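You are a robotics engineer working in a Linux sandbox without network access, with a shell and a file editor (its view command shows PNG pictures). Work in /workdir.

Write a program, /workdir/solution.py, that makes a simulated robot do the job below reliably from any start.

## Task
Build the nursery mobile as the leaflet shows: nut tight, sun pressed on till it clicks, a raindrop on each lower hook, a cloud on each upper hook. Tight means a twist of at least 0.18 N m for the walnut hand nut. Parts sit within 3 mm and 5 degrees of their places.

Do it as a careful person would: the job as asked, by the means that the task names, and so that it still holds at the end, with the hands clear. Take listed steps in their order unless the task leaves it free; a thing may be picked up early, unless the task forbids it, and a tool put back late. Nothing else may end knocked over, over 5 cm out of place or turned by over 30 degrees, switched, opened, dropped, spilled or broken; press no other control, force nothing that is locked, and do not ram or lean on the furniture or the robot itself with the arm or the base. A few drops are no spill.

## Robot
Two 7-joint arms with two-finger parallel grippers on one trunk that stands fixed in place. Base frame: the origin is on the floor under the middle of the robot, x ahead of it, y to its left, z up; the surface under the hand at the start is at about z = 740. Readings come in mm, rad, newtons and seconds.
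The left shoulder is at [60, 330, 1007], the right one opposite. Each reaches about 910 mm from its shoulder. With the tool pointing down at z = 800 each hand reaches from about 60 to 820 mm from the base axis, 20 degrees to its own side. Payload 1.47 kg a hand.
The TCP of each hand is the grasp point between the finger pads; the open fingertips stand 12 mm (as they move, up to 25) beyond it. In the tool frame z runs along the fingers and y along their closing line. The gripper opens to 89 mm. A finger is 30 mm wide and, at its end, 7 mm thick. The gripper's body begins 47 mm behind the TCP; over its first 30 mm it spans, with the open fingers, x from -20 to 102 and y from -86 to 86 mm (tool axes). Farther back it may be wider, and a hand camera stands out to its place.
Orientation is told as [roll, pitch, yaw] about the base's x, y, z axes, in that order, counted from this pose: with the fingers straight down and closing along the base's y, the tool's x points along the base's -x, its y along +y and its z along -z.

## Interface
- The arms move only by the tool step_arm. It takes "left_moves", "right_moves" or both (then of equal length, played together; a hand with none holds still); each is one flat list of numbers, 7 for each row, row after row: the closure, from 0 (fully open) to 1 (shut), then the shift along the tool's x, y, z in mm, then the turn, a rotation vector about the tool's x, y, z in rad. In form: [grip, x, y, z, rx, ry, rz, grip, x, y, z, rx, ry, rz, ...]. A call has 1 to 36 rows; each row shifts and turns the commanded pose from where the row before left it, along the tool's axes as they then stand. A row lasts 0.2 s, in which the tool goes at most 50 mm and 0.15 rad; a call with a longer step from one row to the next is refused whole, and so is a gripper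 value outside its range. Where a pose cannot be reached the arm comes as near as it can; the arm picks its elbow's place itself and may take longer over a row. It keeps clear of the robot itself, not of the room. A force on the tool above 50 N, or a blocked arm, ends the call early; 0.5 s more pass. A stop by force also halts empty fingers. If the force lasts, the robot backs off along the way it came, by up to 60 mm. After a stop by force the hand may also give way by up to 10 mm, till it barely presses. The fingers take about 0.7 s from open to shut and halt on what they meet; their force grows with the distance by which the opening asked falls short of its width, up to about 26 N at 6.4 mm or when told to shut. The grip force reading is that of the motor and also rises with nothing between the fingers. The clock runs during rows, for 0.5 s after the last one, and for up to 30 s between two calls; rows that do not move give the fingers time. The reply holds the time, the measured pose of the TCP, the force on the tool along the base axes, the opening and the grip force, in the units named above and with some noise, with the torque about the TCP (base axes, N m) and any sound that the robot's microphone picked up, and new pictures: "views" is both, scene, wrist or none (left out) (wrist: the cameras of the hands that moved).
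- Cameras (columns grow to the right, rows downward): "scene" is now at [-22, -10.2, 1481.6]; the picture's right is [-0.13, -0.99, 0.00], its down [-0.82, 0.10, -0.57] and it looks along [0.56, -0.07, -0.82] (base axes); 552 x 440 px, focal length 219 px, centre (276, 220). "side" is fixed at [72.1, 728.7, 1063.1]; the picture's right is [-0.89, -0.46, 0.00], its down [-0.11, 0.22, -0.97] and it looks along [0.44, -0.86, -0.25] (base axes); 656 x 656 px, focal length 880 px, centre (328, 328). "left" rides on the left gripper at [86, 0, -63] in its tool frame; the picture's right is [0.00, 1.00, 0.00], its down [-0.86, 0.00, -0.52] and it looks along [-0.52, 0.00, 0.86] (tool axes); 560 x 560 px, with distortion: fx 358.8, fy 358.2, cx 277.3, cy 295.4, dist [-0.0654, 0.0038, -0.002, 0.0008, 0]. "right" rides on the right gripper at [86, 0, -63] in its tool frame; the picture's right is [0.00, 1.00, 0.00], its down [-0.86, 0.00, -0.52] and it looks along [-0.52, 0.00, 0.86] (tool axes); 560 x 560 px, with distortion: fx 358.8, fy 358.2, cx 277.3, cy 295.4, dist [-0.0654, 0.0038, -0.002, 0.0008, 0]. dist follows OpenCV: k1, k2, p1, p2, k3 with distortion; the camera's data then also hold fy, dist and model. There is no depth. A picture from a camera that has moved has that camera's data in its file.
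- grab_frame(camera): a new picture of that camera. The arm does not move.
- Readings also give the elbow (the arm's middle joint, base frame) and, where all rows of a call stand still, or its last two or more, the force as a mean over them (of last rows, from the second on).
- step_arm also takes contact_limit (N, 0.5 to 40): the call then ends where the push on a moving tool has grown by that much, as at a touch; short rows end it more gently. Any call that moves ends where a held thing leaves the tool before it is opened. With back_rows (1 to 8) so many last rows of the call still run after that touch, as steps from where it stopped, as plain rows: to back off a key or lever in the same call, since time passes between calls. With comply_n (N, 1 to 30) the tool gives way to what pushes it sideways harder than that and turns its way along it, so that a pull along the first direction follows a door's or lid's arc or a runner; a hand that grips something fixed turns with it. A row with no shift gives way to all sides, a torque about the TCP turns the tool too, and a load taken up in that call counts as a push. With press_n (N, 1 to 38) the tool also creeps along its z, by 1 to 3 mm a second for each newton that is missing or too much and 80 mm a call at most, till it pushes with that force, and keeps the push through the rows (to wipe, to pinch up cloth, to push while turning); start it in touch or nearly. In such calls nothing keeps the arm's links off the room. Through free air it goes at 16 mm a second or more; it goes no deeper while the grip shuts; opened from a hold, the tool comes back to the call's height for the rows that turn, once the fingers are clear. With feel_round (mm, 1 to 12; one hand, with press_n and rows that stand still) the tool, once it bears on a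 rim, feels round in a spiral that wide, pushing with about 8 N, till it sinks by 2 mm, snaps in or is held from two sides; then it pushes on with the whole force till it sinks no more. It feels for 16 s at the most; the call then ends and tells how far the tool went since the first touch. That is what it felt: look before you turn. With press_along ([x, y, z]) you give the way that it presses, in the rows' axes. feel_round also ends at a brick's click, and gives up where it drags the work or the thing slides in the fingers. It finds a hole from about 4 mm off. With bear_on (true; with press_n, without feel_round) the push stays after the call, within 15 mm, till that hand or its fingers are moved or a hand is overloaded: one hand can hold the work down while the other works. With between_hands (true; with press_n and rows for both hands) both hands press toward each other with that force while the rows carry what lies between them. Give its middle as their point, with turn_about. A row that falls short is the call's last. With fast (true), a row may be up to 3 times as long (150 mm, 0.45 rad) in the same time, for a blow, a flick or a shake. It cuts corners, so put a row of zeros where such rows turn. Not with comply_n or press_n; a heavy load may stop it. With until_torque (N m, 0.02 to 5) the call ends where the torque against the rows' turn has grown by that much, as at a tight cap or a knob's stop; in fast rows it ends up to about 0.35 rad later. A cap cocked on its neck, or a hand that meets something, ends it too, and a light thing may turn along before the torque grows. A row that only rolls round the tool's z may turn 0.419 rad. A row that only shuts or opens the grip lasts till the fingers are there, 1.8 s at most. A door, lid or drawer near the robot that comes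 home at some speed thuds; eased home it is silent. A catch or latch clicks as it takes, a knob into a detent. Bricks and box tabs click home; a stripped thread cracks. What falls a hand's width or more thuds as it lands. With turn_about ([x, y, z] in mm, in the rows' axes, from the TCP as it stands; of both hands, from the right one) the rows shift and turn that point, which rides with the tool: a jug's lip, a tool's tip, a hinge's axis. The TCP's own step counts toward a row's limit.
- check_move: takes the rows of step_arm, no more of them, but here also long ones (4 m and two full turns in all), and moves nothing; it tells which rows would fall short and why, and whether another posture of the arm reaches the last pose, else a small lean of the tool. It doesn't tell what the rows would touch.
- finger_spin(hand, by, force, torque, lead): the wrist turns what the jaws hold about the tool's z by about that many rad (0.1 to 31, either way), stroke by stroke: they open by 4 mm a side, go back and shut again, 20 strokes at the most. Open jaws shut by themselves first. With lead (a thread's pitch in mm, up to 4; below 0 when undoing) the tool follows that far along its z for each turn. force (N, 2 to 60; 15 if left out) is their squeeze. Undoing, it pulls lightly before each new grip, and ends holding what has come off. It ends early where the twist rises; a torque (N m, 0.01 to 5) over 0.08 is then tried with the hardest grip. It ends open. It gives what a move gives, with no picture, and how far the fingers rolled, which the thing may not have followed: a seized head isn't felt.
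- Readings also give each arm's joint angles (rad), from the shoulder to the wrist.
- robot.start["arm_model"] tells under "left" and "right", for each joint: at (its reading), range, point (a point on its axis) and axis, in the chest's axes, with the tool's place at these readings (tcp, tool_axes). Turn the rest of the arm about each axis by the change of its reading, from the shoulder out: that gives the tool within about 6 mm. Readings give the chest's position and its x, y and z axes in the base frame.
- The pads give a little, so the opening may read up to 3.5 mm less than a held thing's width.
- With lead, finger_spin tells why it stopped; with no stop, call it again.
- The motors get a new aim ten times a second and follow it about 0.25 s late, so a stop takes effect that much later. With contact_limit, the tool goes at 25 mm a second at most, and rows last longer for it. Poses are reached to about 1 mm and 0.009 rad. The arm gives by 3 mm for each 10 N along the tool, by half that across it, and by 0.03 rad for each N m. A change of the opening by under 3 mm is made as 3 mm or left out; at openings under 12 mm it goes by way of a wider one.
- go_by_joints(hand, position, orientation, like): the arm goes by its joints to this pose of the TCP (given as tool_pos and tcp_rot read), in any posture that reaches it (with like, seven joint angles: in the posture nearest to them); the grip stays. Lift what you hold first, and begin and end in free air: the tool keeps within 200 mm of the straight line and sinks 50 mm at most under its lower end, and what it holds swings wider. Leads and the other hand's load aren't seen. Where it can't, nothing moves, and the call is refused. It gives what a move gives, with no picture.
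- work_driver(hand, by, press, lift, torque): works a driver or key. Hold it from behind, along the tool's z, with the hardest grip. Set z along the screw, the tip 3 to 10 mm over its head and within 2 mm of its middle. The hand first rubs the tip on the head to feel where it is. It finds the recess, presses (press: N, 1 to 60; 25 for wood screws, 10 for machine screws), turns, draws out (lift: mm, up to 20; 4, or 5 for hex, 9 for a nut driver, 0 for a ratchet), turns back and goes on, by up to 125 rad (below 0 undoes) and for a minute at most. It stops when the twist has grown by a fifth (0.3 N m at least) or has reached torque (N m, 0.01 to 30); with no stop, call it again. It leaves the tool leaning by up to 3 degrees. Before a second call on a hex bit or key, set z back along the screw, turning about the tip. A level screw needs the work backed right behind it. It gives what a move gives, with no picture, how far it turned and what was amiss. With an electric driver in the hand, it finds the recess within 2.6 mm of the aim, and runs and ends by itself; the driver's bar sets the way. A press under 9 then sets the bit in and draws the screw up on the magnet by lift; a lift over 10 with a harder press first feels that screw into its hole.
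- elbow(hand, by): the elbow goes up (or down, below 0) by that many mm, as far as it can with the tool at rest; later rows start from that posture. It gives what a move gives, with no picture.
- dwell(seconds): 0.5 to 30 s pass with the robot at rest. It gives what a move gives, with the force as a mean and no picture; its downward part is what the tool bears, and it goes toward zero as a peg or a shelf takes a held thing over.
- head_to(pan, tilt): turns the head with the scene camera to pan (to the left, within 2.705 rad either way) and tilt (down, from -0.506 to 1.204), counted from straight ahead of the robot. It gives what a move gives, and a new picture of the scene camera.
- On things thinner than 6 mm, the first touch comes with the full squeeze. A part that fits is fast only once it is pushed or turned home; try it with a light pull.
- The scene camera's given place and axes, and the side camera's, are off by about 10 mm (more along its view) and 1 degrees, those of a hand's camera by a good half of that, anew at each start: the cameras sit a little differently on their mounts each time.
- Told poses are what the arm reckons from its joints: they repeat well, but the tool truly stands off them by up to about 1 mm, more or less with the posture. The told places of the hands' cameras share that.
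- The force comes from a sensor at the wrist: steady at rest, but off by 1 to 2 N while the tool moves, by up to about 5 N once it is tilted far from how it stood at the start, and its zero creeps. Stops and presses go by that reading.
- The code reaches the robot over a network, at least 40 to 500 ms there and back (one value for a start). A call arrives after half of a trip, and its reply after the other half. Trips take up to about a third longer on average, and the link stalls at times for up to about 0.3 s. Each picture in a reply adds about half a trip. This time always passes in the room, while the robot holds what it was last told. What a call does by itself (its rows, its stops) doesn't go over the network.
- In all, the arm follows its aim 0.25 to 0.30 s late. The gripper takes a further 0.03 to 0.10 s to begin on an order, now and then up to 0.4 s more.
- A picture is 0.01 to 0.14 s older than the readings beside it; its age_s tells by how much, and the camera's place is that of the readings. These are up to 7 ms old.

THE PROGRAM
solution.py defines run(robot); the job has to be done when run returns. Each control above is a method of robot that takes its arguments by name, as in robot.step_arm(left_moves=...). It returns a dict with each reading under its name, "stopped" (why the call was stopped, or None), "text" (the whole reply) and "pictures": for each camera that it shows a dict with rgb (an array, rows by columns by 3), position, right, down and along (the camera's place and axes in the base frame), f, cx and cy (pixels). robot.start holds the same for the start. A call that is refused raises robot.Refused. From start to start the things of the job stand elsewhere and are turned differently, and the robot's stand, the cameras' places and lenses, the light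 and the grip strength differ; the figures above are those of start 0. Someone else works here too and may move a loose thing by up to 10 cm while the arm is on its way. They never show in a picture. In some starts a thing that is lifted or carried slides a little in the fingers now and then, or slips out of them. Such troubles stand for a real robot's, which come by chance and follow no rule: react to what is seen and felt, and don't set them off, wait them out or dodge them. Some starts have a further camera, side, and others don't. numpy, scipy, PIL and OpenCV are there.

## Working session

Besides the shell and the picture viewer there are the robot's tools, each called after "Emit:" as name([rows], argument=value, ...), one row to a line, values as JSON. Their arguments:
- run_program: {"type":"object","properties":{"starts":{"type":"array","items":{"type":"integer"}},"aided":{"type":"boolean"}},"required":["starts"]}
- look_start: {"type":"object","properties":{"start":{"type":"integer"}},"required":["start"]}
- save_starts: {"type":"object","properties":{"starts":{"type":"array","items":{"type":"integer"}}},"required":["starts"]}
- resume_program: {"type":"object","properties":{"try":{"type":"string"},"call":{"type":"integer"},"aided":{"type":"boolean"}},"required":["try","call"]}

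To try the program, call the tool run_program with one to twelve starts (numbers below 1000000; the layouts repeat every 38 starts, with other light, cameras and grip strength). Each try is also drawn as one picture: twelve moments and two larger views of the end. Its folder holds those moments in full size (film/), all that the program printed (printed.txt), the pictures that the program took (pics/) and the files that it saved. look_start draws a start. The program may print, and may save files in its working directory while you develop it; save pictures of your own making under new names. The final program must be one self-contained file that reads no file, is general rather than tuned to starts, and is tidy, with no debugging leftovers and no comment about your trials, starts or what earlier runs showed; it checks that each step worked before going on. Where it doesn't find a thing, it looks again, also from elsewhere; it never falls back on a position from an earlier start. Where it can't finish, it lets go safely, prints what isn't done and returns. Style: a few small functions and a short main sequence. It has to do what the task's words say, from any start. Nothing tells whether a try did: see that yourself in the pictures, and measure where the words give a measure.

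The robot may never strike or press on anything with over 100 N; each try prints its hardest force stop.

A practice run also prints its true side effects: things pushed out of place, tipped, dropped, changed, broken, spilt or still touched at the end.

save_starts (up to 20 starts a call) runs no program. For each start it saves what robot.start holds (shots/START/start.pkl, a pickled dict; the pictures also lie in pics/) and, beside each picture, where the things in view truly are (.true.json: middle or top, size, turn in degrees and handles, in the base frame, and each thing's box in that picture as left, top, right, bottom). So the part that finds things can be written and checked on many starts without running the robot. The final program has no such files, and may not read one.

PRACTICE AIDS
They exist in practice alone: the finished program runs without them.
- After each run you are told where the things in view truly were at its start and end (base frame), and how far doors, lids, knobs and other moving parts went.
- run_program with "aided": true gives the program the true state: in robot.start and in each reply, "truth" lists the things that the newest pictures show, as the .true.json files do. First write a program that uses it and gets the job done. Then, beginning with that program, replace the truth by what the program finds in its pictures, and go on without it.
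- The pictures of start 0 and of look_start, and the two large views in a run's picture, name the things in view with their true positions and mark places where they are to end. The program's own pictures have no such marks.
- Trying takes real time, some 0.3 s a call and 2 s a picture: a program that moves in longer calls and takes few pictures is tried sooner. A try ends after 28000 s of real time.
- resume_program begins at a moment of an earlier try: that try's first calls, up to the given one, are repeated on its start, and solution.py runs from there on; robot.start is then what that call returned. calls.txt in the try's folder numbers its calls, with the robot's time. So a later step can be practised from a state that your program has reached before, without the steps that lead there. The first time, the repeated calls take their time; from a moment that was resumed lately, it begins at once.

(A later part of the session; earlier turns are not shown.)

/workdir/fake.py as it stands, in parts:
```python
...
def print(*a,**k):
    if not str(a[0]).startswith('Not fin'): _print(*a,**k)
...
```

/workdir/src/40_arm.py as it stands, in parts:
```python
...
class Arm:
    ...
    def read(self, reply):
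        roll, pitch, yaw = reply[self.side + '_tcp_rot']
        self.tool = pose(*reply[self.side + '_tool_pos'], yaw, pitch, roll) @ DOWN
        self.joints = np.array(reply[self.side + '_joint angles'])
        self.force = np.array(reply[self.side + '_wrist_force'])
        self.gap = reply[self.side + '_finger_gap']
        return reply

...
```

Emit:
run_program(starts=[17,18,22,23,26,28,29,30,33,36,39,43], aided=true)

```text
start 17: the program ran to its end; ended at 900 s after 560 calls; force stops 0; side effects: none; picture: runs/034_start17/film.png
truly, at the start (base frame, mm): mobile post middle [578.0, 199.0, 852.0], turned -91.0 degrees; teal felt ring middle [566.0, 340.0, 752.0], turned -91.0 degrees; large hook cross middle [385.0, 284.0, 756.0], turned -91.0 degrees; white spacer sleeve middle [354.0, 49.0, 769.0], turned -143.0 degrees; small hook cross middle [530.0, -110.0, 756.0], turned -91.0 degrees; red spacer ring middle [304.0, -86.0, 752.0], turned -153.0 degrees; blue felt raindrop middle [313.0, -4.0, 779.0], turned 42.0 degrees; white felt cloud middle [356.0, -66.0, 774.0], turned -91.0 degrees; blue felt raindrop middle [318.0, 100.0, 779.0], turned 34.0 degrees; white felt cloud middle [484.0, -230.0, 768.0], turned -146.0 degrees; blue felt raindrop middle [298.0, -149.0, 779.0], turned 94.0 degrees; white felt cloud middle [418.0, -67.0, 774.0], turned -91.0 degrees; blue felt raindrop middle [406.0, -237.0, 772.0], turned -145.0 degrees; white felt cloud middle [346.0, -147.0, 774.0], turned 126.0 degrees; walnut hand nut middle [328.0, -228.0, 747.0], turned -71.0 degrees; yellow felt sun middle [562.0, 114.0, 762.0], turned 91.0 degrees
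truly, at the end (base frame, mm): mobile post middle [460.0, 92.0, 854.0], turned -91.0 degrees; teal felt ring middle [459.0, 92.0, 776.0], turned 100.0 degrees; large hook cross middle [385.0, 284.0, 756.0], turned -91.0 degrees; white spacer sleeve middle [354.0, 49.0, 769.0], turned -143.0 degrees; small hook cross middle [530.0, -110.0, 756.0], turned -91.0 degrees; red spacer ring middle [304.0, -86.0, 752.0], turned -153.0 degrees; blue felt raindrop middle [313.0, -4.0, 779.0], turned 42.0 degrees; white felt cloud middle [356.0, -66.0, 774.0], turned -91.0 degrees; blue felt raindrop middle [318.0, 100.0, 779.0], turned 34.0 degrees; white felt cloud middle [484.0, -230.0, 768.0], turned -146.0 degrees; blue felt raindrop middle [298.0, -149.0, 779.0], turned 94.0 degrees; white felt cloud middle [418.0, -67.0, 774.0], turned -91.0 degrees; blue felt raindrop middle [406.0, -237.0, 772.0], turned -145.0 degrees; white felt cloud middle [346.0, -147.0, 774.0], turned 126.0 degrees; walnut hand nut middle [328.0, -228.0, 747.0], turned -71.0 degrees; yellow felt sun middle [562.0, 114.0, 762.0], turned 91.0 degrees
CAPPED

start 18: the program ran to its end; ended at 900 s after 554 calls; force stops 0; side effects: mb puddle is still touched; picture: runs/034_start18/film.png
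truly, at the start (base frame, mm): mobile post middle [528.0, 149.0, 852.0], turned -91.0 degrees; teal felt ring middle [516.0, 289.0, 752.0], turned -91.0 degrees; large hook cross middle [335.0, 234.0, 756.0], turned -91.0 degrees; white spacer sleeve middle [514.0, 214.0, 769.0], turned -91.0 degrees; small hook cross middle [480.0, -160.0, 756.0], turned -91.0 degrees; red spacer ring middle [307.0, -87.0, 752.0], turned 0.0 degrees; blue felt raindrop middle [234.0, -154.0, 779.0], turned -124.0 degrees; white felt cloud middle [437.0, -63.0, 774.0], turned 108.0 degrees; blue felt raindrop middle [304.0, -39.0, 779.0], turned -112.0 degrees; white felt cloud middle [296.0, 20.0, 774.0], turned 168.0 degrees; blue felt raindrop middle [363.0, -74.0, 779.0], turned -121.0 degrees; white felt cloud middle [365.0, -151.0, 774.0], turned -8.0 degrees; blue felt raindrop middle [261.0, -254.0, 779.0], turned -134.0 degrees; white felt cloud middle [352.0, -271.0, 771.0], turned -58.0 degrees; walnut hand nut middle [240.0, 22.0, 754.0], turned -4.0 degrees; yellow felt sun middle [523.0, 84.0, 762.0], turned 136.0 degrees
truly, at the end (base frame, mm): mobile post middle [410.0, 42.0, 855.0], turned -91.0 degrees; teal felt ring middle [413.0, 37.0, 863.0], turned 42.0 degrees; large hook cross middle [335.0, 234.0, 756.0], turned -91.0 degrees; white spacer sleeve middle [514.0, 214.0, 769.0], turned -91.0 degrees; small hook cross middle [480.0, -160.0, 756.0], turned -91.0 degrees; red spacer ring middle [307.0, -87.0, 752.0], turned 0.0 degrees; blue felt raindrop middle [234.0, -154.0, 779.0], turned -124.0 degrees; white felt cloud middle [437.0, -63.0, 774.0], turned 108.0 degrees; blue felt raindrop middle [304.0, -39.0, 779.0], turned -112.0 degrees; white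 felt cloud middle [296.0, 20.0, 774.0], turned 168.0 degrees; blue felt raindrop middle [363.0, -74.0, 779.0], turned -121.0 degrees; white felt cloud middle [365.0, -151.0, 774.0], turned -8.0 degrees; blue felt raindrop middle [261.0, -254.0, 779.0], turned -134.0 degrees; white felt cloud middle [352.0, -271.0, 771.0], turned -58.0 degrees; walnut hand nut middle [240.0, 22.0, 754.0], turned -4.0 degrees; yellow felt sun middle [523.0, 84.0, 762.0], turned 136.0 degrees
CAPPED

start 22: the program ran to its end; ended at 906 s after 566 calls; force stops 0; side effects: none; picture: runs/034_start22/film.png
truly, at the start (base frame, mm): mobile post middle [578.0, 199.0, 852.0], turned -91.0 degrees; teal felt ring middle [539.0, 309.0, 752.0], turned -35.0 degrees; large hook cross middle [385.0, 284.0, 756.0], turned -91.0 degrees; white spacer sleeve middle [645.0, 326.0, 769.0], turned 36.0 degrees; small hook cross middle [530.0, -110.0, 756.0], turned -91.0 degrees; red spacer ring middle [328.0, 150.0, 752.0], turned 22.0 degrees; blue felt raindrop middle [349.0, 3.0, 779.0], turned 111.0 degrees; white felt cloud middle [498.0, -198.0, 774.0], turned -159.0 degrees; blue felt raindrop middle [290.0, -9.0, 779.0], turned 17.0 degrees; white felt cloud middle [430.0, -236.0, 767.0], turned 173.0 degrees; blue felt raindrop middle [345.0, -99.0, 779.0], turned -132.0 degrees; white felt cloud middle [363.0, -49.0, 774.0], turned 164.0 degrees; blue felt raindrop middle [275.0, -253.0, 748.0], turned 175.0 degrees; white felt cloud middle [396.0, -156.0, 774.0], turned 80.0 degrees; walnut hand nut middle [295.0, 86.0, 754.0], turned -91.0 degrees; yellow felt sun middle [587.0, -21.0, 762.0], turned -91.0 degrees
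truly, at the end (base frame, mm): mobile post middle [460.0, 92.0, 854.0], turned -91.0 degrees; teal felt ring middle [463.0, 92.0, 848.0], turned 161.0 degrees; large hook cross middle [385.0, 284.0, 756.0], turned -91.0 degrees; white spacer sleeve middle [645.0, 326.0, 769.0], turned 36.0 degrees; small hook cross middle [530.0, -110.0, 756.0], turned -91.0 degrees; red spacer ring middle [328.0, 150.0, 752.0], turned 22.0 degrees; blue felt raindrop middle [349.0, 3.0, 779.0], turned 111.0 degrees; white felt cloud middle [498.0, -198.0, 774.0], turned -159.0 degrees; blue felt raindrop middle [290.0, -9.0, 779.0], turned 17.0 degrees; white felt cloud middle [430.0, -236.0, 767.0], turned 173.0 degrees; blue felt raindrop middle [345.0, -99.0, 779.0], turned -132.0 degrees; white felt cloud middle [363.0, -49.0, 774.0], turned 164.0 degrees; blue felt raindrop middle [275.0, -253.0, 748.0], turned 175.0 degrees; white felt cloud middle [396.0, -156.0, 774.0], turned 80.0 degrees; walnut hand nut middle [295.0, 86.0, 754.0], turned -91.0 degrees; yellow felt sun middle [587.0, -21.0, 762.0], turned -91.0 degrees
trials: the teal ring does not go over the shoulder of the post
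trials: no teal ring is to be seen
CAPPED

start 23: the program ran to its end; ended at 902 s after 525 calls; force stops 0; side effects: none; picture: runs/034_start23/film.png
truly, at the start (base frame, mm): mobile post middle [578.0, 199.0, 852.0], turned -91.0 degrees; teal felt ring middle [566.0, 340.0, 752.0], turned -91.0 degrees; large hook cross middle [385.0, 284.0, 756.0], turned -91.0 degrees; white spacer sleeve middle [547.0, 270.0, 769.0], turned 158.0 degrees; small hook cross middle [530.0, -110.0, 756.0], turned -91.0 degrees; red spacer ring middle [323.0, 132.0, 752.0], turned -77.0 degrees; blue felt raindrop middle [288.0, -144.0, 779.0], turned -60.0 degrees; white felt cloud middle [349.0, -91.0, 774.0], turned 13.0 degrees; blue felt raindrop middle [400.0, -27.0, 779.0], turned -106.0 degrees; white felt cloud middle [353.0, -174.0, 774.0], turned -173.0 degrees; blue felt raindrop middle [379.0, -228.0, 772.0], turned -67.0 degrees; white felt cloud middle [459.0, -227.0, 770.0], turned -56.0 degrees; blue felt raindrop middle [325.0, -239.0, 772.0], turned 154.0 degrees; white felt cloud middle [416.0, -155.0, 774.0], turned -91.0 degrees; walnut hand nut middle [309.0, -16.0, 754.0], turned -71.0 degrees; yellow felt sun middle [562.0, -17.0, 762.0], turned 91.0 degrees
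truly, at the end (base frame, mm): mobile post middle [460.0, 92.0, 854.0], turned -91.0 degrees; teal felt ring middle [459.0, 91.0, 848.0], turned 51.0 degrees; large hook cross middle [385.0, 284.0, 756.0], turned -91.0 degrees; white spacer sleeve middle [547.0, 270.0, 769.0], turned 158.0 degrees; small hook cross middle [530.0, -110.0, 756.0], turned -91.0 degrees; red spacer ring middle [323.0, 132.0, 752.0], turned -77.0 degrees; blue felt raindrop middle [288.0, -144.0, 779.0], turned -60.0 degrees; white felt cloud middle [349.0, -91.0, 774.0], turned 13.0 degrees; blue felt raindrop middle [279.0, 66.0, 779.0], turned 0.0 degrees; white felt cloud middle [353.0, -174.0, 774.0], turned -173.0 degrees; blue felt raindrop middle [379.0, -228.0, 772.0], turned -67.0 degrees; white felt cloud middle [459.0, -227.0, 770.0], turned -56.0 degrees; blue felt raindrop middle [325.0, -239.0, 772.0], turned 154.0 degrees; white felt cloud middle [416.0, -155.0, 774.0], turned -91.0 degrees; walnut hand nut middle [309.0, -16.0, 754.0], turned -71.0 degrees; yellow felt sun middle [562.0, -17.0, 762.0], turned 91.0 degrees
trials: the teal ring does not go over the shoulder of the post
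trials: no teal ring is to be seen
trials: no teal ring is to be seen
trials: no teal ring is to be seen
trials: no teal ring is to be seen
trials: no teal ring is to be seen
CAPPED

start 26: the program ran to its end; ended at 901 s after 526 calls; force stops 0; side effects: none; picture: runs/034_start26/film.png
truly, at the start (base frame, mm): mobile post middle [528.0, 99.0, 852.0], turned -91.0 degrees; teal felt ring middle [516.0, 240.0, 752.0], turned -91.0 degrees; large hook cross middle [335.0, 184.0, 756.0], turned -91.0 degrees; white spacer sleeve middle [536.0, 170.0, 769.0], turned -73.0 degrees; small hook cross middle [480.0, -210.0, 756.0], turned -91.0 degrees; red spacer ring middle [283.0, -113.0, 752.0], turned 176.0 degrees; blue felt raindrop middle [288.0, -260.0, 779.0], turned 43.0 degrees; white felt cloud middle [306.0, -166.0, 774.0], turned -91.0 degrees; blue felt raindrop middle [367.0, -354.0, 748.0], turned -176.0 degrees; white felt cloud middle [359.0, -145.0, 774.0], turned -83.0 degrees; blue felt raindrop middle [227.0, -176.0, 779.0], turned -61.0 degrees; white felt cloud middle [465.0, -300.0, 774.0], turned 172.0 degrees; blue felt raindrop middle [239.0, -263.0, 779.0], turned -91.0 degrees; white felt cloud middle [346.0, -249.0, 774.0], turned 152.0 degrees; walnut hand nut middle [280.0, 4.0, 754.0], turned -138.0 degrees; yellow felt sun middle [523.0, -23.0, 762.0], turned 60.0 degrees
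truly, at the end (base frame, mm): mobile post middle [410.0, -8.0, 854.0], turned -91.0 degrees; teal felt ring middle [229.0, -65.0, 752.0], turned -91.0 degrees; large hook cross middle [335.0, 184.0, 756.0], turned -91.0 degrees; white spacer sleeve middle [536.0, 170.0, 769.0], turned -73.0 degrees; small hook cross middle [480.0, -210.0, 756.0], turned -91.0 degrees; red spacer ring middle [283.0, -113.0, 752.0], turned 176.0 degrees; blue felt raindrop middle [288.0, -260.0, 779.0], turned 43.0 degrees; white felt cloud middle [306.0, -166.0, 774.0], turned -91.0 degrees; blue felt raindrop middle [367.0, -354.0, 748.0], turned -176.0 degrees; white felt cloud middle [359.0, -145.0, 774.0], turned -83.0 degrees; blue felt raindrop middle [227.0, -176.0, 779.0], turned -61.0 degrees; white felt cloud middle [465.0, -300.0, 774.0], turned 172.0 degrees; blue felt raindrop middle [239.0, -263.0, 779.0], turned -91.0 degrees; white felt cloud middle [346.0, -249.0, 774.0], turned 152.0 degrees; walnut hand nut middle [280.0, 4.0, 754.0], turned -138.0 degrees; yellow felt sun middle [535.0, 260.0, 762.0], turned 126.0 degrees
trials: go_by_joints was refused: it found no way there; nothing moved
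trials: go_by_joints was refused: it found no way there; nothing moved
trials: go_by_joints was refused: it found no way there; nothing moved
trials: go_by_joints was refused: it found no way there; nothing moved
trials: go_by_joints was refused: it found no way there; nothing moved
trials: go_by_joints was refused: it found no way there; nothing moved
trials: go_by_joints was refused: it found no way there; nothing moved
trials: go_by_joints was refused: it found no way there; nothing moved
trials: go_by_joints was refused: it found no way there; nothing moved
trials: go_by_joints was refused: it found no way there; nothing moved
trials: go_by_joints was refused: it found no way there; nothing moved
trials: go_by_joints was refused: it found no way there; nothing moved
trials: go_by_joints was refused: it found no way there; nothing moved
trials: go_by_joints was refused: it found no way there; nothing moved
trials: go_by_joints was refused: it found no way there; nothing moved
trials: go_by_joints was refused: it found no way there; nothing moved
trials: go_by_joints was refused: it found no way there; nothing moved
trials: go_by_joints was refused: it found no way there; nothing moved
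CAPPED

start 28: the program ran to its end; ended at 900 s after 520 calls; force stops 0; side effects: none; picture: runs/034_start28/film.png
truly, at the start (base frame, mm): mobile post middle [628.0, 149.0, 852.0], turned -91.0 degrees; teal felt ring middle [616.0, 290.0, 752.0], turned -91.0 degrees; large hook cross middle [435.0, 234.0, 756.0], turned -91.0 degrees; white spacer sleeve middle [693.0, 290.0, 769.0], turned -72.0 degrees; small hook cross middle [580.0, -160.0, 756.0], turned -91.0 degrees; red spacer ring middle [394.0, -68.0, 752.0], turned -33.0 degrees; blue felt raindrop middle [443.0, -57.0, 779.0], turned -157.0 degrees; white felt cloud middle [327.0, -161.0, 774.0], turned 84.0 degrees; blue felt raindrop middle [394.0, -175.0, 779.0], turned -3.0 degrees; white felt cloud middle [371.0, -219.0, 774.0], turned 15.0 degrees; blue felt raindrop middle [552.0, -279.0, 772.0], turned 143.0 degrees; white felt cloud middle [468.0, -117.0, 774.0], turned -91.0 degrees; blue felt raindrop middle [341.0, -278.0, 772.0], turned -6.0 degrees; white felt cloud middle [436.0, -256.0, 774.0], turned 58.0 degrees; walnut hand nut middle [403.0, 61.0, 754.0], turned -73.0 degrees; yellow felt sun middle [623.0, 67.0, 762.0], turned -148.0 degrees
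truly, at the end (base frame, mm): mobile post middle [510.0, 42.0, 854.0], turned -91.0 degrees; teal felt ring middle [513.0, 42.0, 848.0], turned 98.0 degrees; large hook cross middle [435.0, 234.0, 756.0], turned -91.0 degrees; white spacer sleeve middle [693.0, 290.0, 769.0], turned -72.0 degrees; small hook cross middle [580.0, -160.0, 756.0], turned -91.0 degrees; red spacer ring middle [394.0, -68.0, 752.0], turned -33.0 degrees; blue felt raindrop middle [443.0, -57.0, 779.0], turned -157.0 degrees; white felt cloud middle [327.0, -161.0, 774.0], turned 84.0 degrees; blue felt raindrop middle [394.0, -175.0, 779.0], turned -3.0 degrees; white felt cloud middle [371.0, -219.0, 774.0], turned 15.0 degrees; blue felt raindrop middle [552.0, -279.0, 772.0], turned 143.0 degrees; white felt cloud middle [468.0, -117.0, 774.0], turned -91.0 degrees; blue felt raindrop middle [341.0, -278.0, 772.0], turned -6.0 degrees; white felt cloud middle [436.0, -256.0, 774.0], turned 58.0 degrees; walnut hand nut middle [331.0, 76.0, 754.0], turned -73.0 degrees; yellow felt sun middle [605.0, 249.0, 762.0], turned 36.0 degrees
trials: the teal ring does not go over the shoulder of the post
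trials: no teal ring is to be seen
trials: no teal ring is to be seen
trials: no teal ring is to be seen
trials: no teal ring is to be seen
CAPPED

start 29: the program ran to its end; ended at 901 s after 477 calls; force stops 0; side effects: mb puddle is still touched; picture: runs/034_start29/film.png
truly, at the start (base frame, mm): mobile post middle [528.0, 199.0, 852.0], turned -91.0 degrees; teal felt ring middle [516.0, 340.0, 752.0], turned -91.0 degrees; large hook cross middle [335.0, 284.0, 756.0], turned -91.0 degrees; white spacer sleeve middle [514.0, 265.0, 769.0], turned -91.0 degrees; small hook cross middle [480.0, -110.0, 756.0], turned -91.0 degrees; red spacer ring middle [273.0, 22.0, 752.0], turned 49.0 degrees; blue felt raindrop middle [323.0, -239.0, 772.0], turned 65.0 degrees; white felt cloud middle [251.0, -194.0, 774.0], turned -34.0 degrees; blue felt raindrop middle [344.0, -131.0, 779.0], turned -159.0 degrees; white felt cloud middle [297.0, 104.0, 774.0], turned -8.0 degrees; blue felt raindrop middle [419.0, -202.0, 779.0], turned 49.0 degrees; white felt cloud middle [250.0, -107.0, 774.0], turned 74.0 degrees; blue felt raindrop middle [294.0, 158.0, 779.0], turned -90.0 degrees; white felt cloud middle [430.0, -19.0, 774.0], turned -162.0 degrees; walnut hand nut middle [230.0, 75.0, 754.0], turned 165.0 degrees; yellow felt sun middle [519.0, 82.0, 762.0], turned -70.0 degrees
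truly, at the end (base frame, mm): mobile post middle [409.0, 93.0, 854.0], turned -91.0 degrees; teal felt ring middle [409.0, 94.0, 777.0], turned -85.0 degrees; large hook cross middle [335.0, 284.0, 756.0], turned -91.0 degrees; white spacer sleeve middle [514.0, 265.0, 769.0], turned -91.0 degrees; small hook cross middle [480.0, -110.0, 756.0], turned -91.0 degrees; red spacer ring middle [273.0, 22.0, 752.0], turned 49.0 degrees; blue felt raindrop middle [323.0, -239.0, 772.0], turned 65.0 degrees; white felt cloud middle [251.0, -194.0, 774.0], turned -34.0 degrees; blue felt raindrop middle [344.0, -131.0, 779.0], turned -159.0 degrees; white felt cloud middle [297.0, 104.0, 774.0], turned -8.0 degrees; blue felt raindrop middle [419.0, -202.0, 779.0], turned 49.0 degrees; white felt cloud middle [250.0, -107.0, 774.0], turned 74.0 degrees; blue felt raindrop middle [294.0, 158.0, 779.0], turned -90.0 degrees; white felt cloud middle [430.0, -19.0, 774.0], turned -162.0 degrees; walnut hand nut middle [230.0, 75.0, 754.0], turned 165.0 degrees; yellow felt sun middle [519.0, 82.0, 762.0], turned -70.0 degrees
CAPPED

start 30: the program ran to its end; ended at 904 s after 487 calls; force stops 0; side effects: mb puddle is still touched; picture: runs/034_start30/film.png
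truly, at the start (base frame, mm): mobile post middle [578.0, 99.0, 852.0], turned -91.0 degrees; teal felt ring middle [566.0, 240.0, 752.0], turned -91.0 degrees; large hook cross middle [371.0, 273.0, 756.0], turned 91.0 degrees; white spacer sleeve middle [544.0, 153.0, 769.0], turned 110.0 degrees; small hook cross middle [530.0, -210.0, 756.0], turned -91.0 degrees; red spacer ring middle [381.0, 128.0, 752.0], turned 60.0 degrees; blue felt raindrop middle [329.0, 63.0, 779.0], turned 41.0 degrees; white felt cloud middle [440.0, -346.0, 751.0], turned 179.0 degrees; blue felt raindrop middle [283.0, -353.0, 748.0], turned -172.0 degrees; white felt cloud middle [347.0, -133.0, 774.0], turned 139.0 degrees; blue felt raindrop middle [337.0, -254.0, 779.0], turned 99.0 degrees; white felt cloud middle [337.0, -197.0, 774.0], turned 62.0 degrees; blue felt raindrop middle [346.0, -73.0, 779.0], turned -1.0 degrees; white felt cloud middle [411.0, -118.0, 774.0], turned -134.0 degrees; walnut hand nut middle [304.0, 117.0, 754.0], turned -50.0 degrees; yellow felt sun middle [578.0, -3.0, 762.0], turned 92.0 degrees
truly, at the end (base frame, mm): mobile post middle [459.0, -9.0, 854.0], turned -91.0 degrees; teal felt ring middle [459.0, -9.0, 777.0], turned 99.0 degrees; large hook cross middle [371.0, 273.0, 756.0], turned 91.0 degrees; white spacer sleeve middle [544.0, 153.0, 769.0], turned 110.0 degrees; small hook cross middle [530.0, -210.0, 756.0], turned -91.0 degrees; red spacer ring middle [381.0, 128.0, 752.0], turned 60.0 degrees; blue felt raindrop middle [329.0, 63.0, 779.0], turned 41.0 degrees; white felt cloud middle [440.0, -346.0, 751.0], turned 179.0 degrees; blue felt raindrop middle [283.0, -353.0, 748.0], turned -172.0 degrees; white felt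 cloud middle [347.0, -133.0, 774.0], turned 139.0 degrees; blue felt raindrop middle [337.0, -254.0, 779.0], turned 99.0 degrees; white felt cloud middle [337.0, -197.0, 774.0], turned 62.0 degrees; blue felt raindrop middle [346.0, -73.0, 779.0], turned -1.0 degrees; white felt cloud middle [411.0, -118.0, 774.0], turned -134.0 degrees; walnut hand nut middle [304.0, 117.0, 754.0], turned -50.0 degrees; yellow felt sun middle [578.0, -3.0, 762.0], turned 92.0 degrees
CAPPED

start 33: the program ran to its end; ended at 901 s after 521 calls; force stops 0; side effects: mb puddle is still touched; picture: runs/034_start33/film.png
truly, at the start (base frame, mm): mobile post middle [528.0, 149.0, 852.0], turned -91.0 degrees; teal felt ring middle [516.0, 290.0, 752.0], turned -91.0 degrees; large hook cross middle [335.0, 234.0, 756.0], turned -91.0 degrees; white spacer sleeve middle [514.0, 215.0, 769.0], turned -91.0 degrees; small hook cross middle [480.0, -160.0, 756.0], turned -91.0 degrees; red spacer ring middle [246.0, 101.0, 752.0], turned -91.0 degrees; blue felt raindrop middle [251.0, -295.0, 772.0], turned -30.0 degrees; white felt cloud middle [339.0, -114.0, 774.0], turned 94.0 degrees; blue felt raindrop middle [305.0, -54.0, 779.0], turned -135.0 degrees; white felt cloud middle [313.0, -177.0, 774.0], turned 157.0 degrees; blue felt raindrop middle [304.0, 61.0, 779.0], turned 111.0 degrees; white felt cloud middle [330.0, -290.0, 767.0], turned -38.0 degrees; blue felt raindrop middle [258.0, -37.0, 779.0], turned -78.0 degrees; white felt cloud middle [247.0, -129.0, 774.0], turned 72.0 degrees; walnut hand nut middle [245.0, 36.0, 754.0], turned -91.0 degrees; yellow felt sun middle [537.0, -71.0, 762.0], turned -91.0 degrees
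truly, at the end (base frame, mm): mobile post middle [409.0, 42.0, 854.0], turned -91.0 degrees; teal felt ring middle [409.0, 43.0, 776.0], turned 100.0 degrees; large hook cross middle [335.0, 234.0, 756.0], turned -91.0 degrees; white spacer sleeve middle [514.0, 215.0, 769.0], turned -91.0 degrees; small hook cross middle [475.0, -156.0, 756.0], turned -100.0 degrees; red spacer ring middle [246.0, 101.0, 752.0], turned -91.0 degrees; blue felt raindrop middle [251.0, -295.0, 772.0], turned -30.0 degrees; white felt cloud middle [339.0, -114.0, 774.0], turned 94.0 degrees; blue felt raindrop middle [506.0, 278.0, 779.0], turned 0.0 degrees; white felt cloud middle [313.0, -177.0, 774.0], turned 157.0 degrees; blue felt raindrop middle [223.0, -223.0, 779.0], turned 180.0 degrees; white felt cloud middle [330.0, -290.0, 767.0], turned -38.0 degrees; blue felt raindrop middle [258.0, -37.0, 779.0], turned -78.0 degrees; white felt cloud middle [247.0, -129.0, 774.0], turned 72.0 degrees; walnut hand nut middle [245.0, 36.0, 754.0], turned -91.0 degrees; yellow felt sun middle [537.0, -71.0, 762.0], turned -91.0 degrees
trials: the teal ring does not go over the shoulder of the post
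CAPPED

start 36: the program ran to its end; ended at 901 s after 547 calls; force stops 0; side effects: mb puddle is still touched; picture: runs/034_start36/film.png
truly, at the start (base frame, mm): mobile post middle [628.0, 149.0, 852.0], turned -91.0 degrees; teal felt ring middle [616.0, 290.0, 752.0], turned -91.0 degrees; large hook cross middle [435.0, 234.0, 756.0], turned -91.0 degrees; white spacer sleeve middle [594.0, 227.0, 769.0], turned -171.0 degrees; small hook cross middle [562.0, -141.0, 756.0], turned -91.0 degrees; red spacer ring middle [404.0, 4.0, 752.0], turned -118.0 degrees; blue felt raindrop middle [544.0, -253.0, 779.0], turned -109.0 degrees; white felt cloud middle [451.0, -77.0, 774.0], turned 168.0 degrees; blue felt raindrop middle [394.0, -58.0, 779.0], turned -71.0 degrees; white felt cloud middle [428.0, -189.0, 774.0], turned 91.0 degrees; blue felt raindrop middle [341.0, -26.0, 779.0], turned -6.0 degrees; white felt cloud middle [352.0, -291.0, 767.0], turned 23.0 degrees; blue felt raindrop middle [339.0, -213.0, 779.0], turned -91.0 degrees; white felt cloud middle [440.0, -250.0, 774.0], turned -82.0 degrees; walnut hand nut middle [335.0, 77.0, 754.0], turned 23.0 degrees; yellow felt sun middle [629.0, -41.0, 762.0], turned -81.0 degrees
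truly, at the end (base frame, mm): mobile post middle [510.0, 41.0, 854.0], turned -91.0 degrees; teal felt ring middle [510.0, 40.0, 776.0], turned 125.0 degrees; large hook cross middle [435.0, 234.0, 756.0], turned -91.0 degrees; white spacer sleeve middle [594.0, 227.0, 769.0], turned -171.0 degrees; small hook cross middle [562.0, -141.0, 756.0], turned -91.0 degrees; red spacer ring middle [328.0, -104.0, 752.0], turned -113.0 degrees; blue felt raindrop middle [544.0, -253.0, 779.0], turned -109.0 degrees; white felt cloud middle [451.0, -77.0, 774.0], turned 168.0 degrees; blue felt raindrop middle [394.0, -58.0, 779.0], turned -71.0 degrees; white felt cloud middle [428.0, -189.0, 774.0], turned 91.0 degrees; blue felt raindrop middle [341.0, -26.0, 779.0], turned -6.0 degrees; white felt cloud middle [352.0, -291.0, 767.0], turned 23.0 degrees; blue felt raindrop middle [339.0, -213.0, 779.0], turned -91.0 degrees; white felt cloud middle [440.0, -250.0, 774.0], turned -82.0 degrees; walnut hand nut middle [335.0, 77.0, 754.0], turned 23.0 degrees; yellow felt sun middle [387.0, -135.0, 762.0], turned 1.0 degrees
trials: the fingers missed the teal ring
CAPPED

start 39: the program ran to its end; ended at 900 s after 533 calls; force stops 0; side effects: none; picture: runs/034_start39/film.png
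truly, at the start (base frame, mm): mobile post middle [528.0, 149.0, 852.0], turned -91.0 degrees; teal felt ring middle [516.0, 290.0, 752.0], turned -91.0 degrees; large hook cross middle [335.0, 234.0, 756.0], turned -91.0 degrees; white spacer sleeve middle [484.0, 214.0, 769.0], turned -1.0 degrees; small hook cross middle [480.0, -160.0, 756.0], turned -91.0 degrees; red spacer ring middle [298.0, 86.0, 752.0], turned -116.0 degrees; blue felt raindrop middle [371.0, -294.0, 772.0], turned -53.0 degrees; white felt cloud middle [449.0, -279.0, 771.0], turned -108.0 degrees; blue felt raindrop middle [289.0, -283.0, 772.0], turned 56.0 degrees; white felt cloud middle [368.0, -142.0, 774.0], turned -63.0 degrees; blue felt raindrop middle [261.0, -166.0, 779.0], turned -174.0 degrees; white felt cloud middle [294.0, -25.0, 774.0], turned -121.0 degrees; blue felt raindrop middle [222.0, -289.0, 772.0], turned -75.0 degrees; white felt cloud middle [369.0, -75.0, 774.0], turned 176.0 degrees; walnut hand nut middle [231.0, -67.0, 754.0], turned 43.0 degrees; yellow felt sun middle [537.0, -71.0, 762.0], turned -91.0 degrees
truly, at the end (base frame, mm): mobile post middle [410.0, 42.0, 854.0], turned -91.0 degrees; teal felt ring middle [386.0, 105.0, 770.0], turned -3.0 degrees; large hook cross middle [335.0, 234.0, 756.0], turned -91.0 degrees; white spacer sleeve middle [484.0, 214.0, 769.0], turned -1.0 degrees; small hook cross middle [480.0, -160.0, 756.0], turned -91.0 degrees; red spacer ring middle [298.0, 86.0, 752.0], turned -116.0 degrees; blue felt raindrop middle [371.0, -294.0, 772.0], turned -53.0 degrees; white felt cloud middle [449.0, -279.0, 771.0], turned -108.0 degrees; blue felt raindrop middle [289.0, -283.0, 772.0], turned 56.0 degrees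; white felt cloud middle [368.0, -142.0, 774.0], turned -63.0 degrees; blue felt raindrop middle [261.0, -166.0, 779.0], turned -174.0 degrees; white felt cloud middle [294.0, -25.0, 774.0], turned -121.0 degrees; blue felt raindrop middle [222.0, -289.0, 772.0], turned -75.0 degrees; white felt cloud middle [369.0, -75.0, 774.0], turned 176.0 degrees; walnut hand nut middle [231.0, -67.0, 754.0], turned 43.0 degrees; yellow felt sun middle [537.0, -71.0, 762.0], turned -91.0 degrees
trials: the teal ring is not in the hand
trials: no teal ring is to be seen
trials: no teal ring is to be seen
trials: no teal ring is to be seen
trials: no teal ring is to be seen
trials: no teal ring is to be seen
trials: no teal ring is to be seen
CAPPED

start 43: the program ran to its end; ended at 901 s after 540 calls; force stops 0; side effects: mb puddle is still touched; picture: runs/034_start43/film.png
truly, at the start (base frame, mm): mobile post middle [528.0, 149.0, 852.0], turned -91.0 degrees; teal felt ring middle [516.0, 290.0, 752.0], turned -91.0 degrees; large hook cross middle [335.0, 234.0, 756.0], turned -91.0 degrees; white spacer sleeve middle [597.0, 278.0, 769.0], turned -29.0 degrees; small hook cross middle [480.0, -160.0, 756.0], turned -91.0 degrees; red spacer ring middle [229.0, 54.0, 752.0], turned 92.0 degrees; blue felt raindrop middle [298.0, 69.0, 779.0], turned -112.0 degrees; white felt cloud middle [378.0, -146.0, 774.0], turned 27.0 degrees; blue felt raindrop middle [300.0, 8.0, 779.0], turned -46.0 degrees; white felt cloud middle [248.0, -84.0, 774.0], turned -15.0 degrees; blue felt raindrop middle [290.0, -273.0, 772.0], turned 109.0 degrees; white felt cloud middle [257.0, -205.0, 774.0], turned 111.0 degrees; blue felt raindrop middle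 [415.0, -253.0, 779.0], turned 8.0 degrees; white felt cloud middle [337.0, -216.0, 774.0], turned 153.0 degrees; walnut hand nut middle [310.0, -47.0, 754.0], turned -134.0 degrees; yellow felt sun middle [537.0, -71.0, 762.0], turned -91.0 degrees
truly, at the end (base frame, mm): mobile post middle [410.0, 41.0, 854.0], turned -91.0 degrees; teal felt ring middle [410.0, 41.0, 777.0], turned 127.0 degrees; large hook cross middle [335.0, 234.0, 756.0], turned -91.0 degrees; white spacer sleeve middle [597.0, 278.0, 769.0], turned -29.0 degrees; small hook cross middle [480.0, -160.0, 756.0], turned -91.0 degrees; red spacer ring middle [229.0, 54.0, 752.0], turned 92.0 degrees; blue felt raindrop middle [298.0, 69.0, 779.0], turned -112.0 degrees; white felt cloud middle [378.0, -146.0, 774.0], turned 27.0 degrees; blue felt raindrop middle [300.0, 8.0, 779.0], turned -46.0 degrees; white felt cloud middle [248.0, -84.0, 774.0], turned -15.0 degrees; blue felt raindrop middle [290.0, -273.0, 772.0], turned 109.0 degrees; white felt cloud middle [257.0, -205.0, 774.0], turned 111.0 degrees; blue felt raindrop middle [415.0, -253.0, 779.0], turned 8.0 degrees; white felt cloud middle [337.0, -216.0, 774.0], turned 153.0 degrees; walnut hand nut middle [310.0, -47.0, 754.0], turned -134.0 degrees; yellow felt sun middle [537.0, -71.0, 762.0], turned -91.0 degrees
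CAPPED
```

```bash
cd /workdir && python - <<'E'
import glob,re,collections
C=collections.Counter()
for f in sorted(glob.glob('runs/034_*/notes.txt')):
    L=open(f).read().split('\n')
    for i,l in enumerate(L):
        if 'TRIAL' in l:
            v=l.split('TRIAL ')[1][0]; r=re.search('CLEAN|ASKEW|STUCK',l).group(); C[v,r]+=1
            if r!='CLEAN': print(f[9:16],l[:135]); [print('     ',x[:170]) for x in L[i-3:i] if 'hold' in x or 'askew' in x]
print(sorted(C.items()))
E
```

```text
start17 228 380s TRIAL 0 err [-1.2 -0.4 -0.9] nat [ 0. 0. -2.] gap 56.10 tilt0 1 ASKEW 776.00 [460.00 92.00 854.00]
      223 372s hold teal ring 56.10 0.28 slid 0.63 [-0.8 0.  5.2 0.  4.6 0. ] TRUE e[-0.4 -1.1 2.7] yaw 0 tilt 0/6
      225 374s askew 0.05 [ 0.5 -0.1 0.4 -0.8 -5.3 -0. ] TRUE e[ 0.6 0.2 77.5] yaw 0 tilt 5/0
start17 359 587s TRIAL 0 err [ 2.3 -0.8 -0.4] nat [0.9 0.4 0. ] gap 56.40 tilt0 1 ASKEW 776.00 [460.00 91.00 854.00]
      354 580s hold teal ring 56.40 0.29 slid 0.49 [ 1.9 -0. -0.4 0. -3.8 -0. ] TRUE e[0.9 0.8 0.8] yaw 0 tilt 0/7
      356 582s askew 0.05 [ 0.4 -0.  0.3 -0.3 -4. -0. ] TRUE e[ 2.4 3.3 77.9] yaw 0 tilt 4/0
start17 477 770s TRIAL 3 err [0.2 0.4 0.4] nat [ 0. 0. -2.] gap 56.40 tilt0 0 ASKEW 776.00 [460.00 91.00 854.00]
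      472 763s hold teal ring 56.10 0.15 slid 0.59 [ 0.2 0.1 4.7 0.  2.2 -0. ] TRUE e[0.8 0.1 4.3] yaw 0 tilt 0/3
      474 765s askew 0.05 [ 0.3 -0.1 0.2 -0.7 -2.9 -0. ] TRUE e[ 0.5 0.8 78.6] yaw 0 tilt 3/0
start17 493 794s TRIAL 0 err [-2.4 0.3 0. ] nat [-0.4 0.9 -3. ] gap 56.40 tilt0 1 ASKEW 776.00 [460.00 91.00 854.00]
      488 786s hold teal ring 56.40 0.17 slid 0.65 [-0.7 -0.  7.6 -0.  5.5 -0. ] TRUE e[ 0.2 -1.7 5.6] yaw 0 tilt 0/10
      490 788s askew 0.05 [ 0.4 -0.1 0.2 -1.5 -4.6 -0. ] TRUE e[ 0.5 -0.5 78.2] yaw 0 tilt 5/0
start18 253 432s TRIAL 2 err [ 0.5 -1. -0.9] nat [ 0. 0. -2.] gap 55.90 tilt0 3 ASKEW 776.00 [410.00 42.00 854.00]
      248 425s hold teal ring 55.90 0.08 slid 0.58 [ 0.2 0.1 5.8 0.1 0.5 -0. ] TRUE e[ 0.1 -0.7 3.8] yaw 0 tilt 0/3
      250 427s askew 0.00 [ 0. -0.2 0.6 -2.5 -0.7 -0. ] TRUE e[ 0. -1.7 77.7] yaw 0 tilt 3/0
start18 284 480s TRIAL 0 err [ 1.  0.7 -0.4] nat [ 0. -1.4 -2. ] gap 56.40 tilt0 1 ASKEW 776.00 [410.00 42.00 854.00]
      279 473s hold teal ring 56.40 0.09 slid 0.61 [ 1.  0.  4.7 0.  0.5 -0. ] TRUE e[ 0.1 -0.  3.1] yaw 0 tilt 1/1
      281 475s askew 0.07 [-0.3 -0.2 0.7 -3.3 3.1 -0. ] TRUE e[-0.4 0.1 78.3] yaw 0 tilt 5/0
start18 431 709s TRIAL 1 err [ 2.3 -0.3 0.3] nat [-0.7 -0.7 0. ] gap 56.40 tilt0 1 ASKEW 776.00 [410.00 42.00 854.00]
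      426 702s hold teal ring 56.40 0.26 slid 0.53 [-1.3 0.2 4.4 0. -7.5 -0. ] TRUE e[-0.3 -0.1 0.6] yaw 0 tilt 0/9
      428 704s askew 0.03 [ 0.  0.  0.1 0.3 -0.5 0. ] TRUE e[ 0.8 -2.6 78.4] yaw 0 tilt 1/0
start18 467 762s TRIAL 3 err [-2.1 1.  0.7] nat [ 0. 0. -2.] gap 55.90 tilt0 0 ASKEW 776.00 [410.00 42.00 854.00]
      462 755s hold teal ring 55.70 0.03 slid 0.03 [-0.1 0. -0.8 0.  0. -0. ] TRUE e[-2.6 3.9 65.3] yaw 0 tilt 0/0
      464 757s askew 0.03 [-0. -0.  0.1 -0.2 0. -0. ] TRUE e[-0.2 1.5 78.7] yaw 0 tilt 0/0
start22 145 246s TRIAL 3 err [ 1.3 -0.6 -0.4] nat [ 0.4 -0.9 -2. ] gap 56.30 tilt0 1 ASKEW 776.00 [460.00 92.00 854.00]
      140 239s hold teal ring 56.30 0.13 slid 0.64 [ 0.6 0.1 3.6 0.1 -0.6 -0. ] TRUE e[-0.5 0.2 2.9] yaw 0 tilt 0/2
      142 241s askew 0.06 [ 0.1 0.1 0.7 1.7 -1.5 -0. ] TRUE e[ 1.6 1.1 78.3] yaw 0 tilt 2/0
start22 307 496s TRIAL 1 err [-0.9 0.8 0.7] nat [ 0. 0. -3.] gap 56.30 tilt0 1 ASKEW 776.00 [460.00 92.00 854.00]
      302 488s hold teal ring 56.00 0.05 slid 0.07 [ 0.4 -0.1 1.4 0. -0.2 -0. ] TRUE e[-1.8 -2.4 65.2] yaw 0 tilt 0/0
      304 490s askew 0.05 [ 0.  0.  0.1 0.3 -0.2 -0. ] TRUE e[-0.5 0.6 78.8] yaw 0 tilt 0/0
start22 343 547s TRIAL 3 err [ 3. -0.2 0.5] nat [ 0. 0. -1.] gap 56.30 tilt0 0 ASKEW 776.00 [460.00 92.00 854.00]
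      338 540s hold teal ring 56.30 0.10 slid 0.65 [ 0.8 -0.  4.5 0.1 0.2 -0. ] TRUE e[0.4 0.7 3.9] yaw 0 tilt 0/1
      340 542s askew 0.05 [ 0.4 -0.  0.4 -0.3 -4.9 -0. ] TRUE e[ 1.9 2.8 78.9] yaw 0 tilt 5/0
start22 503 794s TRIAL 1 err [-0.7 -0.4 0. ] nat [ 0.9 0.4 -3. ] gap 56.00 tilt0 1 STUCK
      499 790s hold teal ring 56.00 0.23 slid 0.28 [ 0.4 -0.  0.4 0. -0.6 -0. ] TRUE e[-3.5 -3. -7.3] yaw 0 tilt 0/30
      501 792s askew 0.74 [-2.1 -2.8 -6.  1. 29.2 -1.3] TRUE e[-2. -3.5 -0.6] yaw 0 tilt 29/29
start23 165 287s TRIAL 1 err [-2.6 -0.5 0.7] nat [-0.9 -0.4 -1. ] gap 56.00 tilt0 0 STUCK
      161 283s hold teal ring 56.80 0.00 slid 0.00 [ 0.  0.  0.3 0.  0. -0. ] TRUE e[-1.2 -1.1 -7.1] yaw 0 tilt 0/26
      163 285s askew 0.63 [ -2.6 -5.1 -2. -19.5  6.5  1. ] TRUE e[-1.5 -2.7 4.5] yaw 0 tilt 21/25
start28 162 276s TRIAL 0 err [-2.2 -0.8 -1. ] nat [ 0. 0. -1.] gap 56.00 tilt0 1 ASKEW 776.00 [510.00 42.00 854.00]
      157 269s hold teal ring 55.70 0.05 slid 0.05 [-0.1 0.  0.1 0.  0. -0. ] TRUE e[-2.6 -4.6 63. ] yaw 0 tilt 0/0
      159 271s askew 0.03 [ 0.  0.1 0.6 2.6 -0.4 0. ] TRUE e[-0.8 -2. 77.7] yaw 0 tilt 3/0
start28 214 356s TRIAL 3 err [-2.5 -0.1 0.5] nat [ 0. 0. -1.] gap 56.00 tilt0 0 ASKEW 776.00 [510.00 42.00 854.00]
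      209 348s hold teal ring 56.00 0.34 slid 0.71 [0.2 0. 6. 0. 8. 0. ] TRUE e[ 0.1 -2.  4.4] yaw 0 tilt 0/11
      211 350s askew 0.02 [ 0.1 0.  0.3 0.7 -1.1 -0. ] TRUE e[-0.5 -2. 78.9] yaw 0 tilt 1/0
start28 229 376s TRIAL 0 err [-0.5 -0.3 -0.3] nat [ 1.3 -0.5 -3. ] gap 56.30 tilt0 0 STUCK
      225 372s hold teal ring 56.00 0.14 slid 0.22 [ 0.2 -0.  2.2 0.  0.1 -0. ] TRUE e[-2.2 -3.3 -8.4] yaw 0 tilt 0/28
      227 374s askew 0.74 [-0.5 -3.3 -5.7 -4.4 27.5 -2.6] TRUE e[-0.7 -3.1 -0.5] yaw 0 tilt 28/28
start29 279 541s TRIAL 0 err [1.8 0.3 0.8] nat [ -0.7  0.7 -92. ] gap 57.70 tilt0 0 ASKEW 776.00 [410.00 93.00 854.00]
      274 533s hold teal ring 57.70 0.00 slid 0.00 [ 0. -0.  0.4 -0. -0.  0. ] TRUE e[-0.3 -0.9 64.4] yaw 0 tilt 0/0
      276 536s askew 0.02 [-0. -0.1 0.4 -1.6 0.5 -0. ] TRUE e[ 1.6 -2.9 79.2] yaw 0 tilt 2/0
start29 427 809s TRIAL 1 err [ 0.7 1.1 -0.9] nat [ 0. 0. -1.] gap 56.20 tilt0 1 ASKEW 776.00 [410.00 93.00 854.00]
      422 800s hold teal ring 56.20 0.29 slid 0.55 [-1.5 -0.2 3.7 -0. -5.5 0. ] TRUE e[-0.2 -0.3 1. ] yaw 0 tilt 0/7
      424 803s askew 0.04 [ 0.1 0.  0.3 -0.2 -1.1 0. ] TRUE e[ 2.3 -1.5 77.4] yaw 0 tilt 1/0
start30 143 288s TRIAL 0 err [-2.1 -0.7 -0.2] nat [ 0.  0. -92.] gap 57.10 tilt0 0 ASKEW 776.00 [460.00 -8.00 854.00]
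      138 279s hold teal ring 57.10 0.00 slid 0.00 [ 0.1 0.  0.2 0. -0.2 -0. ] TRUE e[-2.7 -5.6 63.7] yaw 0 tilt 0/0
      140 282s askew 0.04 [ 0.2 0.1 0.8 1.9 -2.9 -0. ] TRUE e[-1.1 -3.2 78.6] yaw 0 tilt 3/0
start30 224 432s TRIAL 1 err [-2.5 -0.8 -0.9] nat [ 0.9 0.4 -2. ] gap 56.80 tilt0 1 ASKEW 776.00 [460.00 -8.00 854.00]
      219 423s hold teal ring 56.80 0.09 slid 0.49 [ 0.7 0.  3.7 0.  0.3 -0. ] TRUE e[-2.2 -1.7 3.8] yaw 0 tilt 0/5
      221 426s askew 0.06 [ 0.  0.1 0.8 2.8 -0.9 0. ] TRUE e[-1.1 -2.6 77.9] yaw 0 tilt 3/0
start30 459 850s TRIAL 3 err [-1.7 -0.4 -0.9] nat [ 0. 0. -1.] gap 56.30 tilt0 0 ASKEW 776.00 [459.00 -9.00 854.00]
      454 842s hold teal ring 56.00 0.25 slid 0.79 [-1.  0.1 5.1 0.  8.4 0. ] TRUE e[ 0.1 -2.3 3.2] yaw 0 tilt 0/11
      456 845s askew 0.00 [0. 0. 0. 0. 0. 0.] TRUE e[-0.1 -1.6 77.1] yaw 0 tilt 0/0
start33 143 268s TRIAL 3 err [-2.9 0.7 -0.2] nat [0. 0. 1.] gap 56.00 tilt0 0 STUCK
      139 263s hold teal ring 58.10 0.01 slid 0.61 [ 1.8 -0. -11.4  0.  4.1  0. ] TRUE e[-1.  0.6 -1.5] yaw 0 tilt 0/18
      141 266s askew 0.78 [ 0.3 -0.1 -9.1 -8.6 -9.8 -0.7] TRUE e[-1.4 1.9 -0.4] yaw 0 tilt 13/14
start33 253 471s TRIAL 1 err [0.4 1.1 0.5] nat [ 0. -1.4 -3. ] gap 56.30 tilt0 1 ASKEW 776.00 [410.00 42.00 854.00]
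      248 463s hold teal ring 56.00 0.02 slid 0.00 [ 0.3 -0.  2.6 0. -0.1 -0. ] TRUE e[-0.9 1.9 63.9] yaw 0 tilt 0/0
      250 466s askew 0.04 [ 0.2 0.  0.3 -0. -2.3 0. ] TRUE e[ 0.6 -0.1 78.8] yaw 0 tilt 2/0
start33 275 500s TRIAL 2 err [-1.  1. -0.4] nat [ 0.7 -0.7 -3. ] gap 56.30 tilt0 2 ASKEW 776.00 [410.00 42.00 854.00]
      270 492s hold teal ring 56.00 0.05 slid 0.64 [ 1.4 0.  4.6 0.  0.1 -0. ] TRUE e[-1.1 1.1 3.6] yaw 0 tilt 0/1
      272 495s askew 0.03 [ 0.1 -0.1 0.7 -1.5 -2.2 0. ] TRUE e[-0.4 -0.1 78.2] yaw 0 tilt 3/0
start33 372 660s TRIAL 0 err [ 2.4 -0.3 0. ] nat [ -0.7 -0.7 -92. ] gap 57.00 tilt0 0 ASKEW 776.00 [410.00 42.00 854.00]
      367 653s hold teal ring 57.00 0.03 slid 0.00 [ 0.2 0.  2.1 0. -0.1 -0. ] TRUE e[ 0.1 -1.1 64.3] yaw 0 tilt 0/0
      369 655s askew 0.04 [ 0.7 -0.2 -1.2 -4.3 -5.8 -0. ] TRUE e[ 2.2 -2.4 76.7] yaw 0 tilt 7/0
start33 388 684s TRIAL 1 err [-0.4 -0.2 0.1] nat [-0.7 -0.7 -1. ] gap 56.30 tilt0 0 ASKEW 776.00 [410.00 42.00 854.00]
      383 677s hold teal ring 56.30 0.04 slid 0.63 [ 1.8 -0.  5.7 0. -2.8 -0. ] TRUE e[-1.2 -0.3 5.9] yaw 0 tilt 0/2
      385 679s askew 0.07 [ 1.1 1. -0.1 -0.3 -6.8 -0. ] TRUE e[-0.3 1.6 77.9] yaw 0 tilt 7/0
start33 439 765s TRIAL 0 err [-0.2 -0.5 -0.2] nat [ 0. 0. -3.] gap 56.70 tilt0 0 ASKEW 776.00 [409.00 42.00 854.00]
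      434 758s hold teal ring 56.00 0.15 slid 0.25 [ 0.4 -0.1 1.2 0. -0.9 -0. ] TRUE e[-0.8 1.7 4.6] yaw 0 tilt 0/10
      436 760s askew 0.04 [ 0.1 -0.1 0.6 -2.1 -1.4 -0. ] TRUE e[-0.  0.3 78.5] yaw 0 tilt 2/0
[(('0', 'ASKEW'), 9), (('0', 'CLEAN'), 40), (('0', 'STUCK'), 1), (('1', 'ASKEW'), 6), (('1', 'CLEAN'), 37), (('1', 'STUCK'), 2), (('2', 'ASKEW'), 2), (('2', 'CLEAN'), 45), (('3', 'ASKEW'), 6), (('3', 'CLEAN'), 41), (('3', 'STUCK'), 1)]
```

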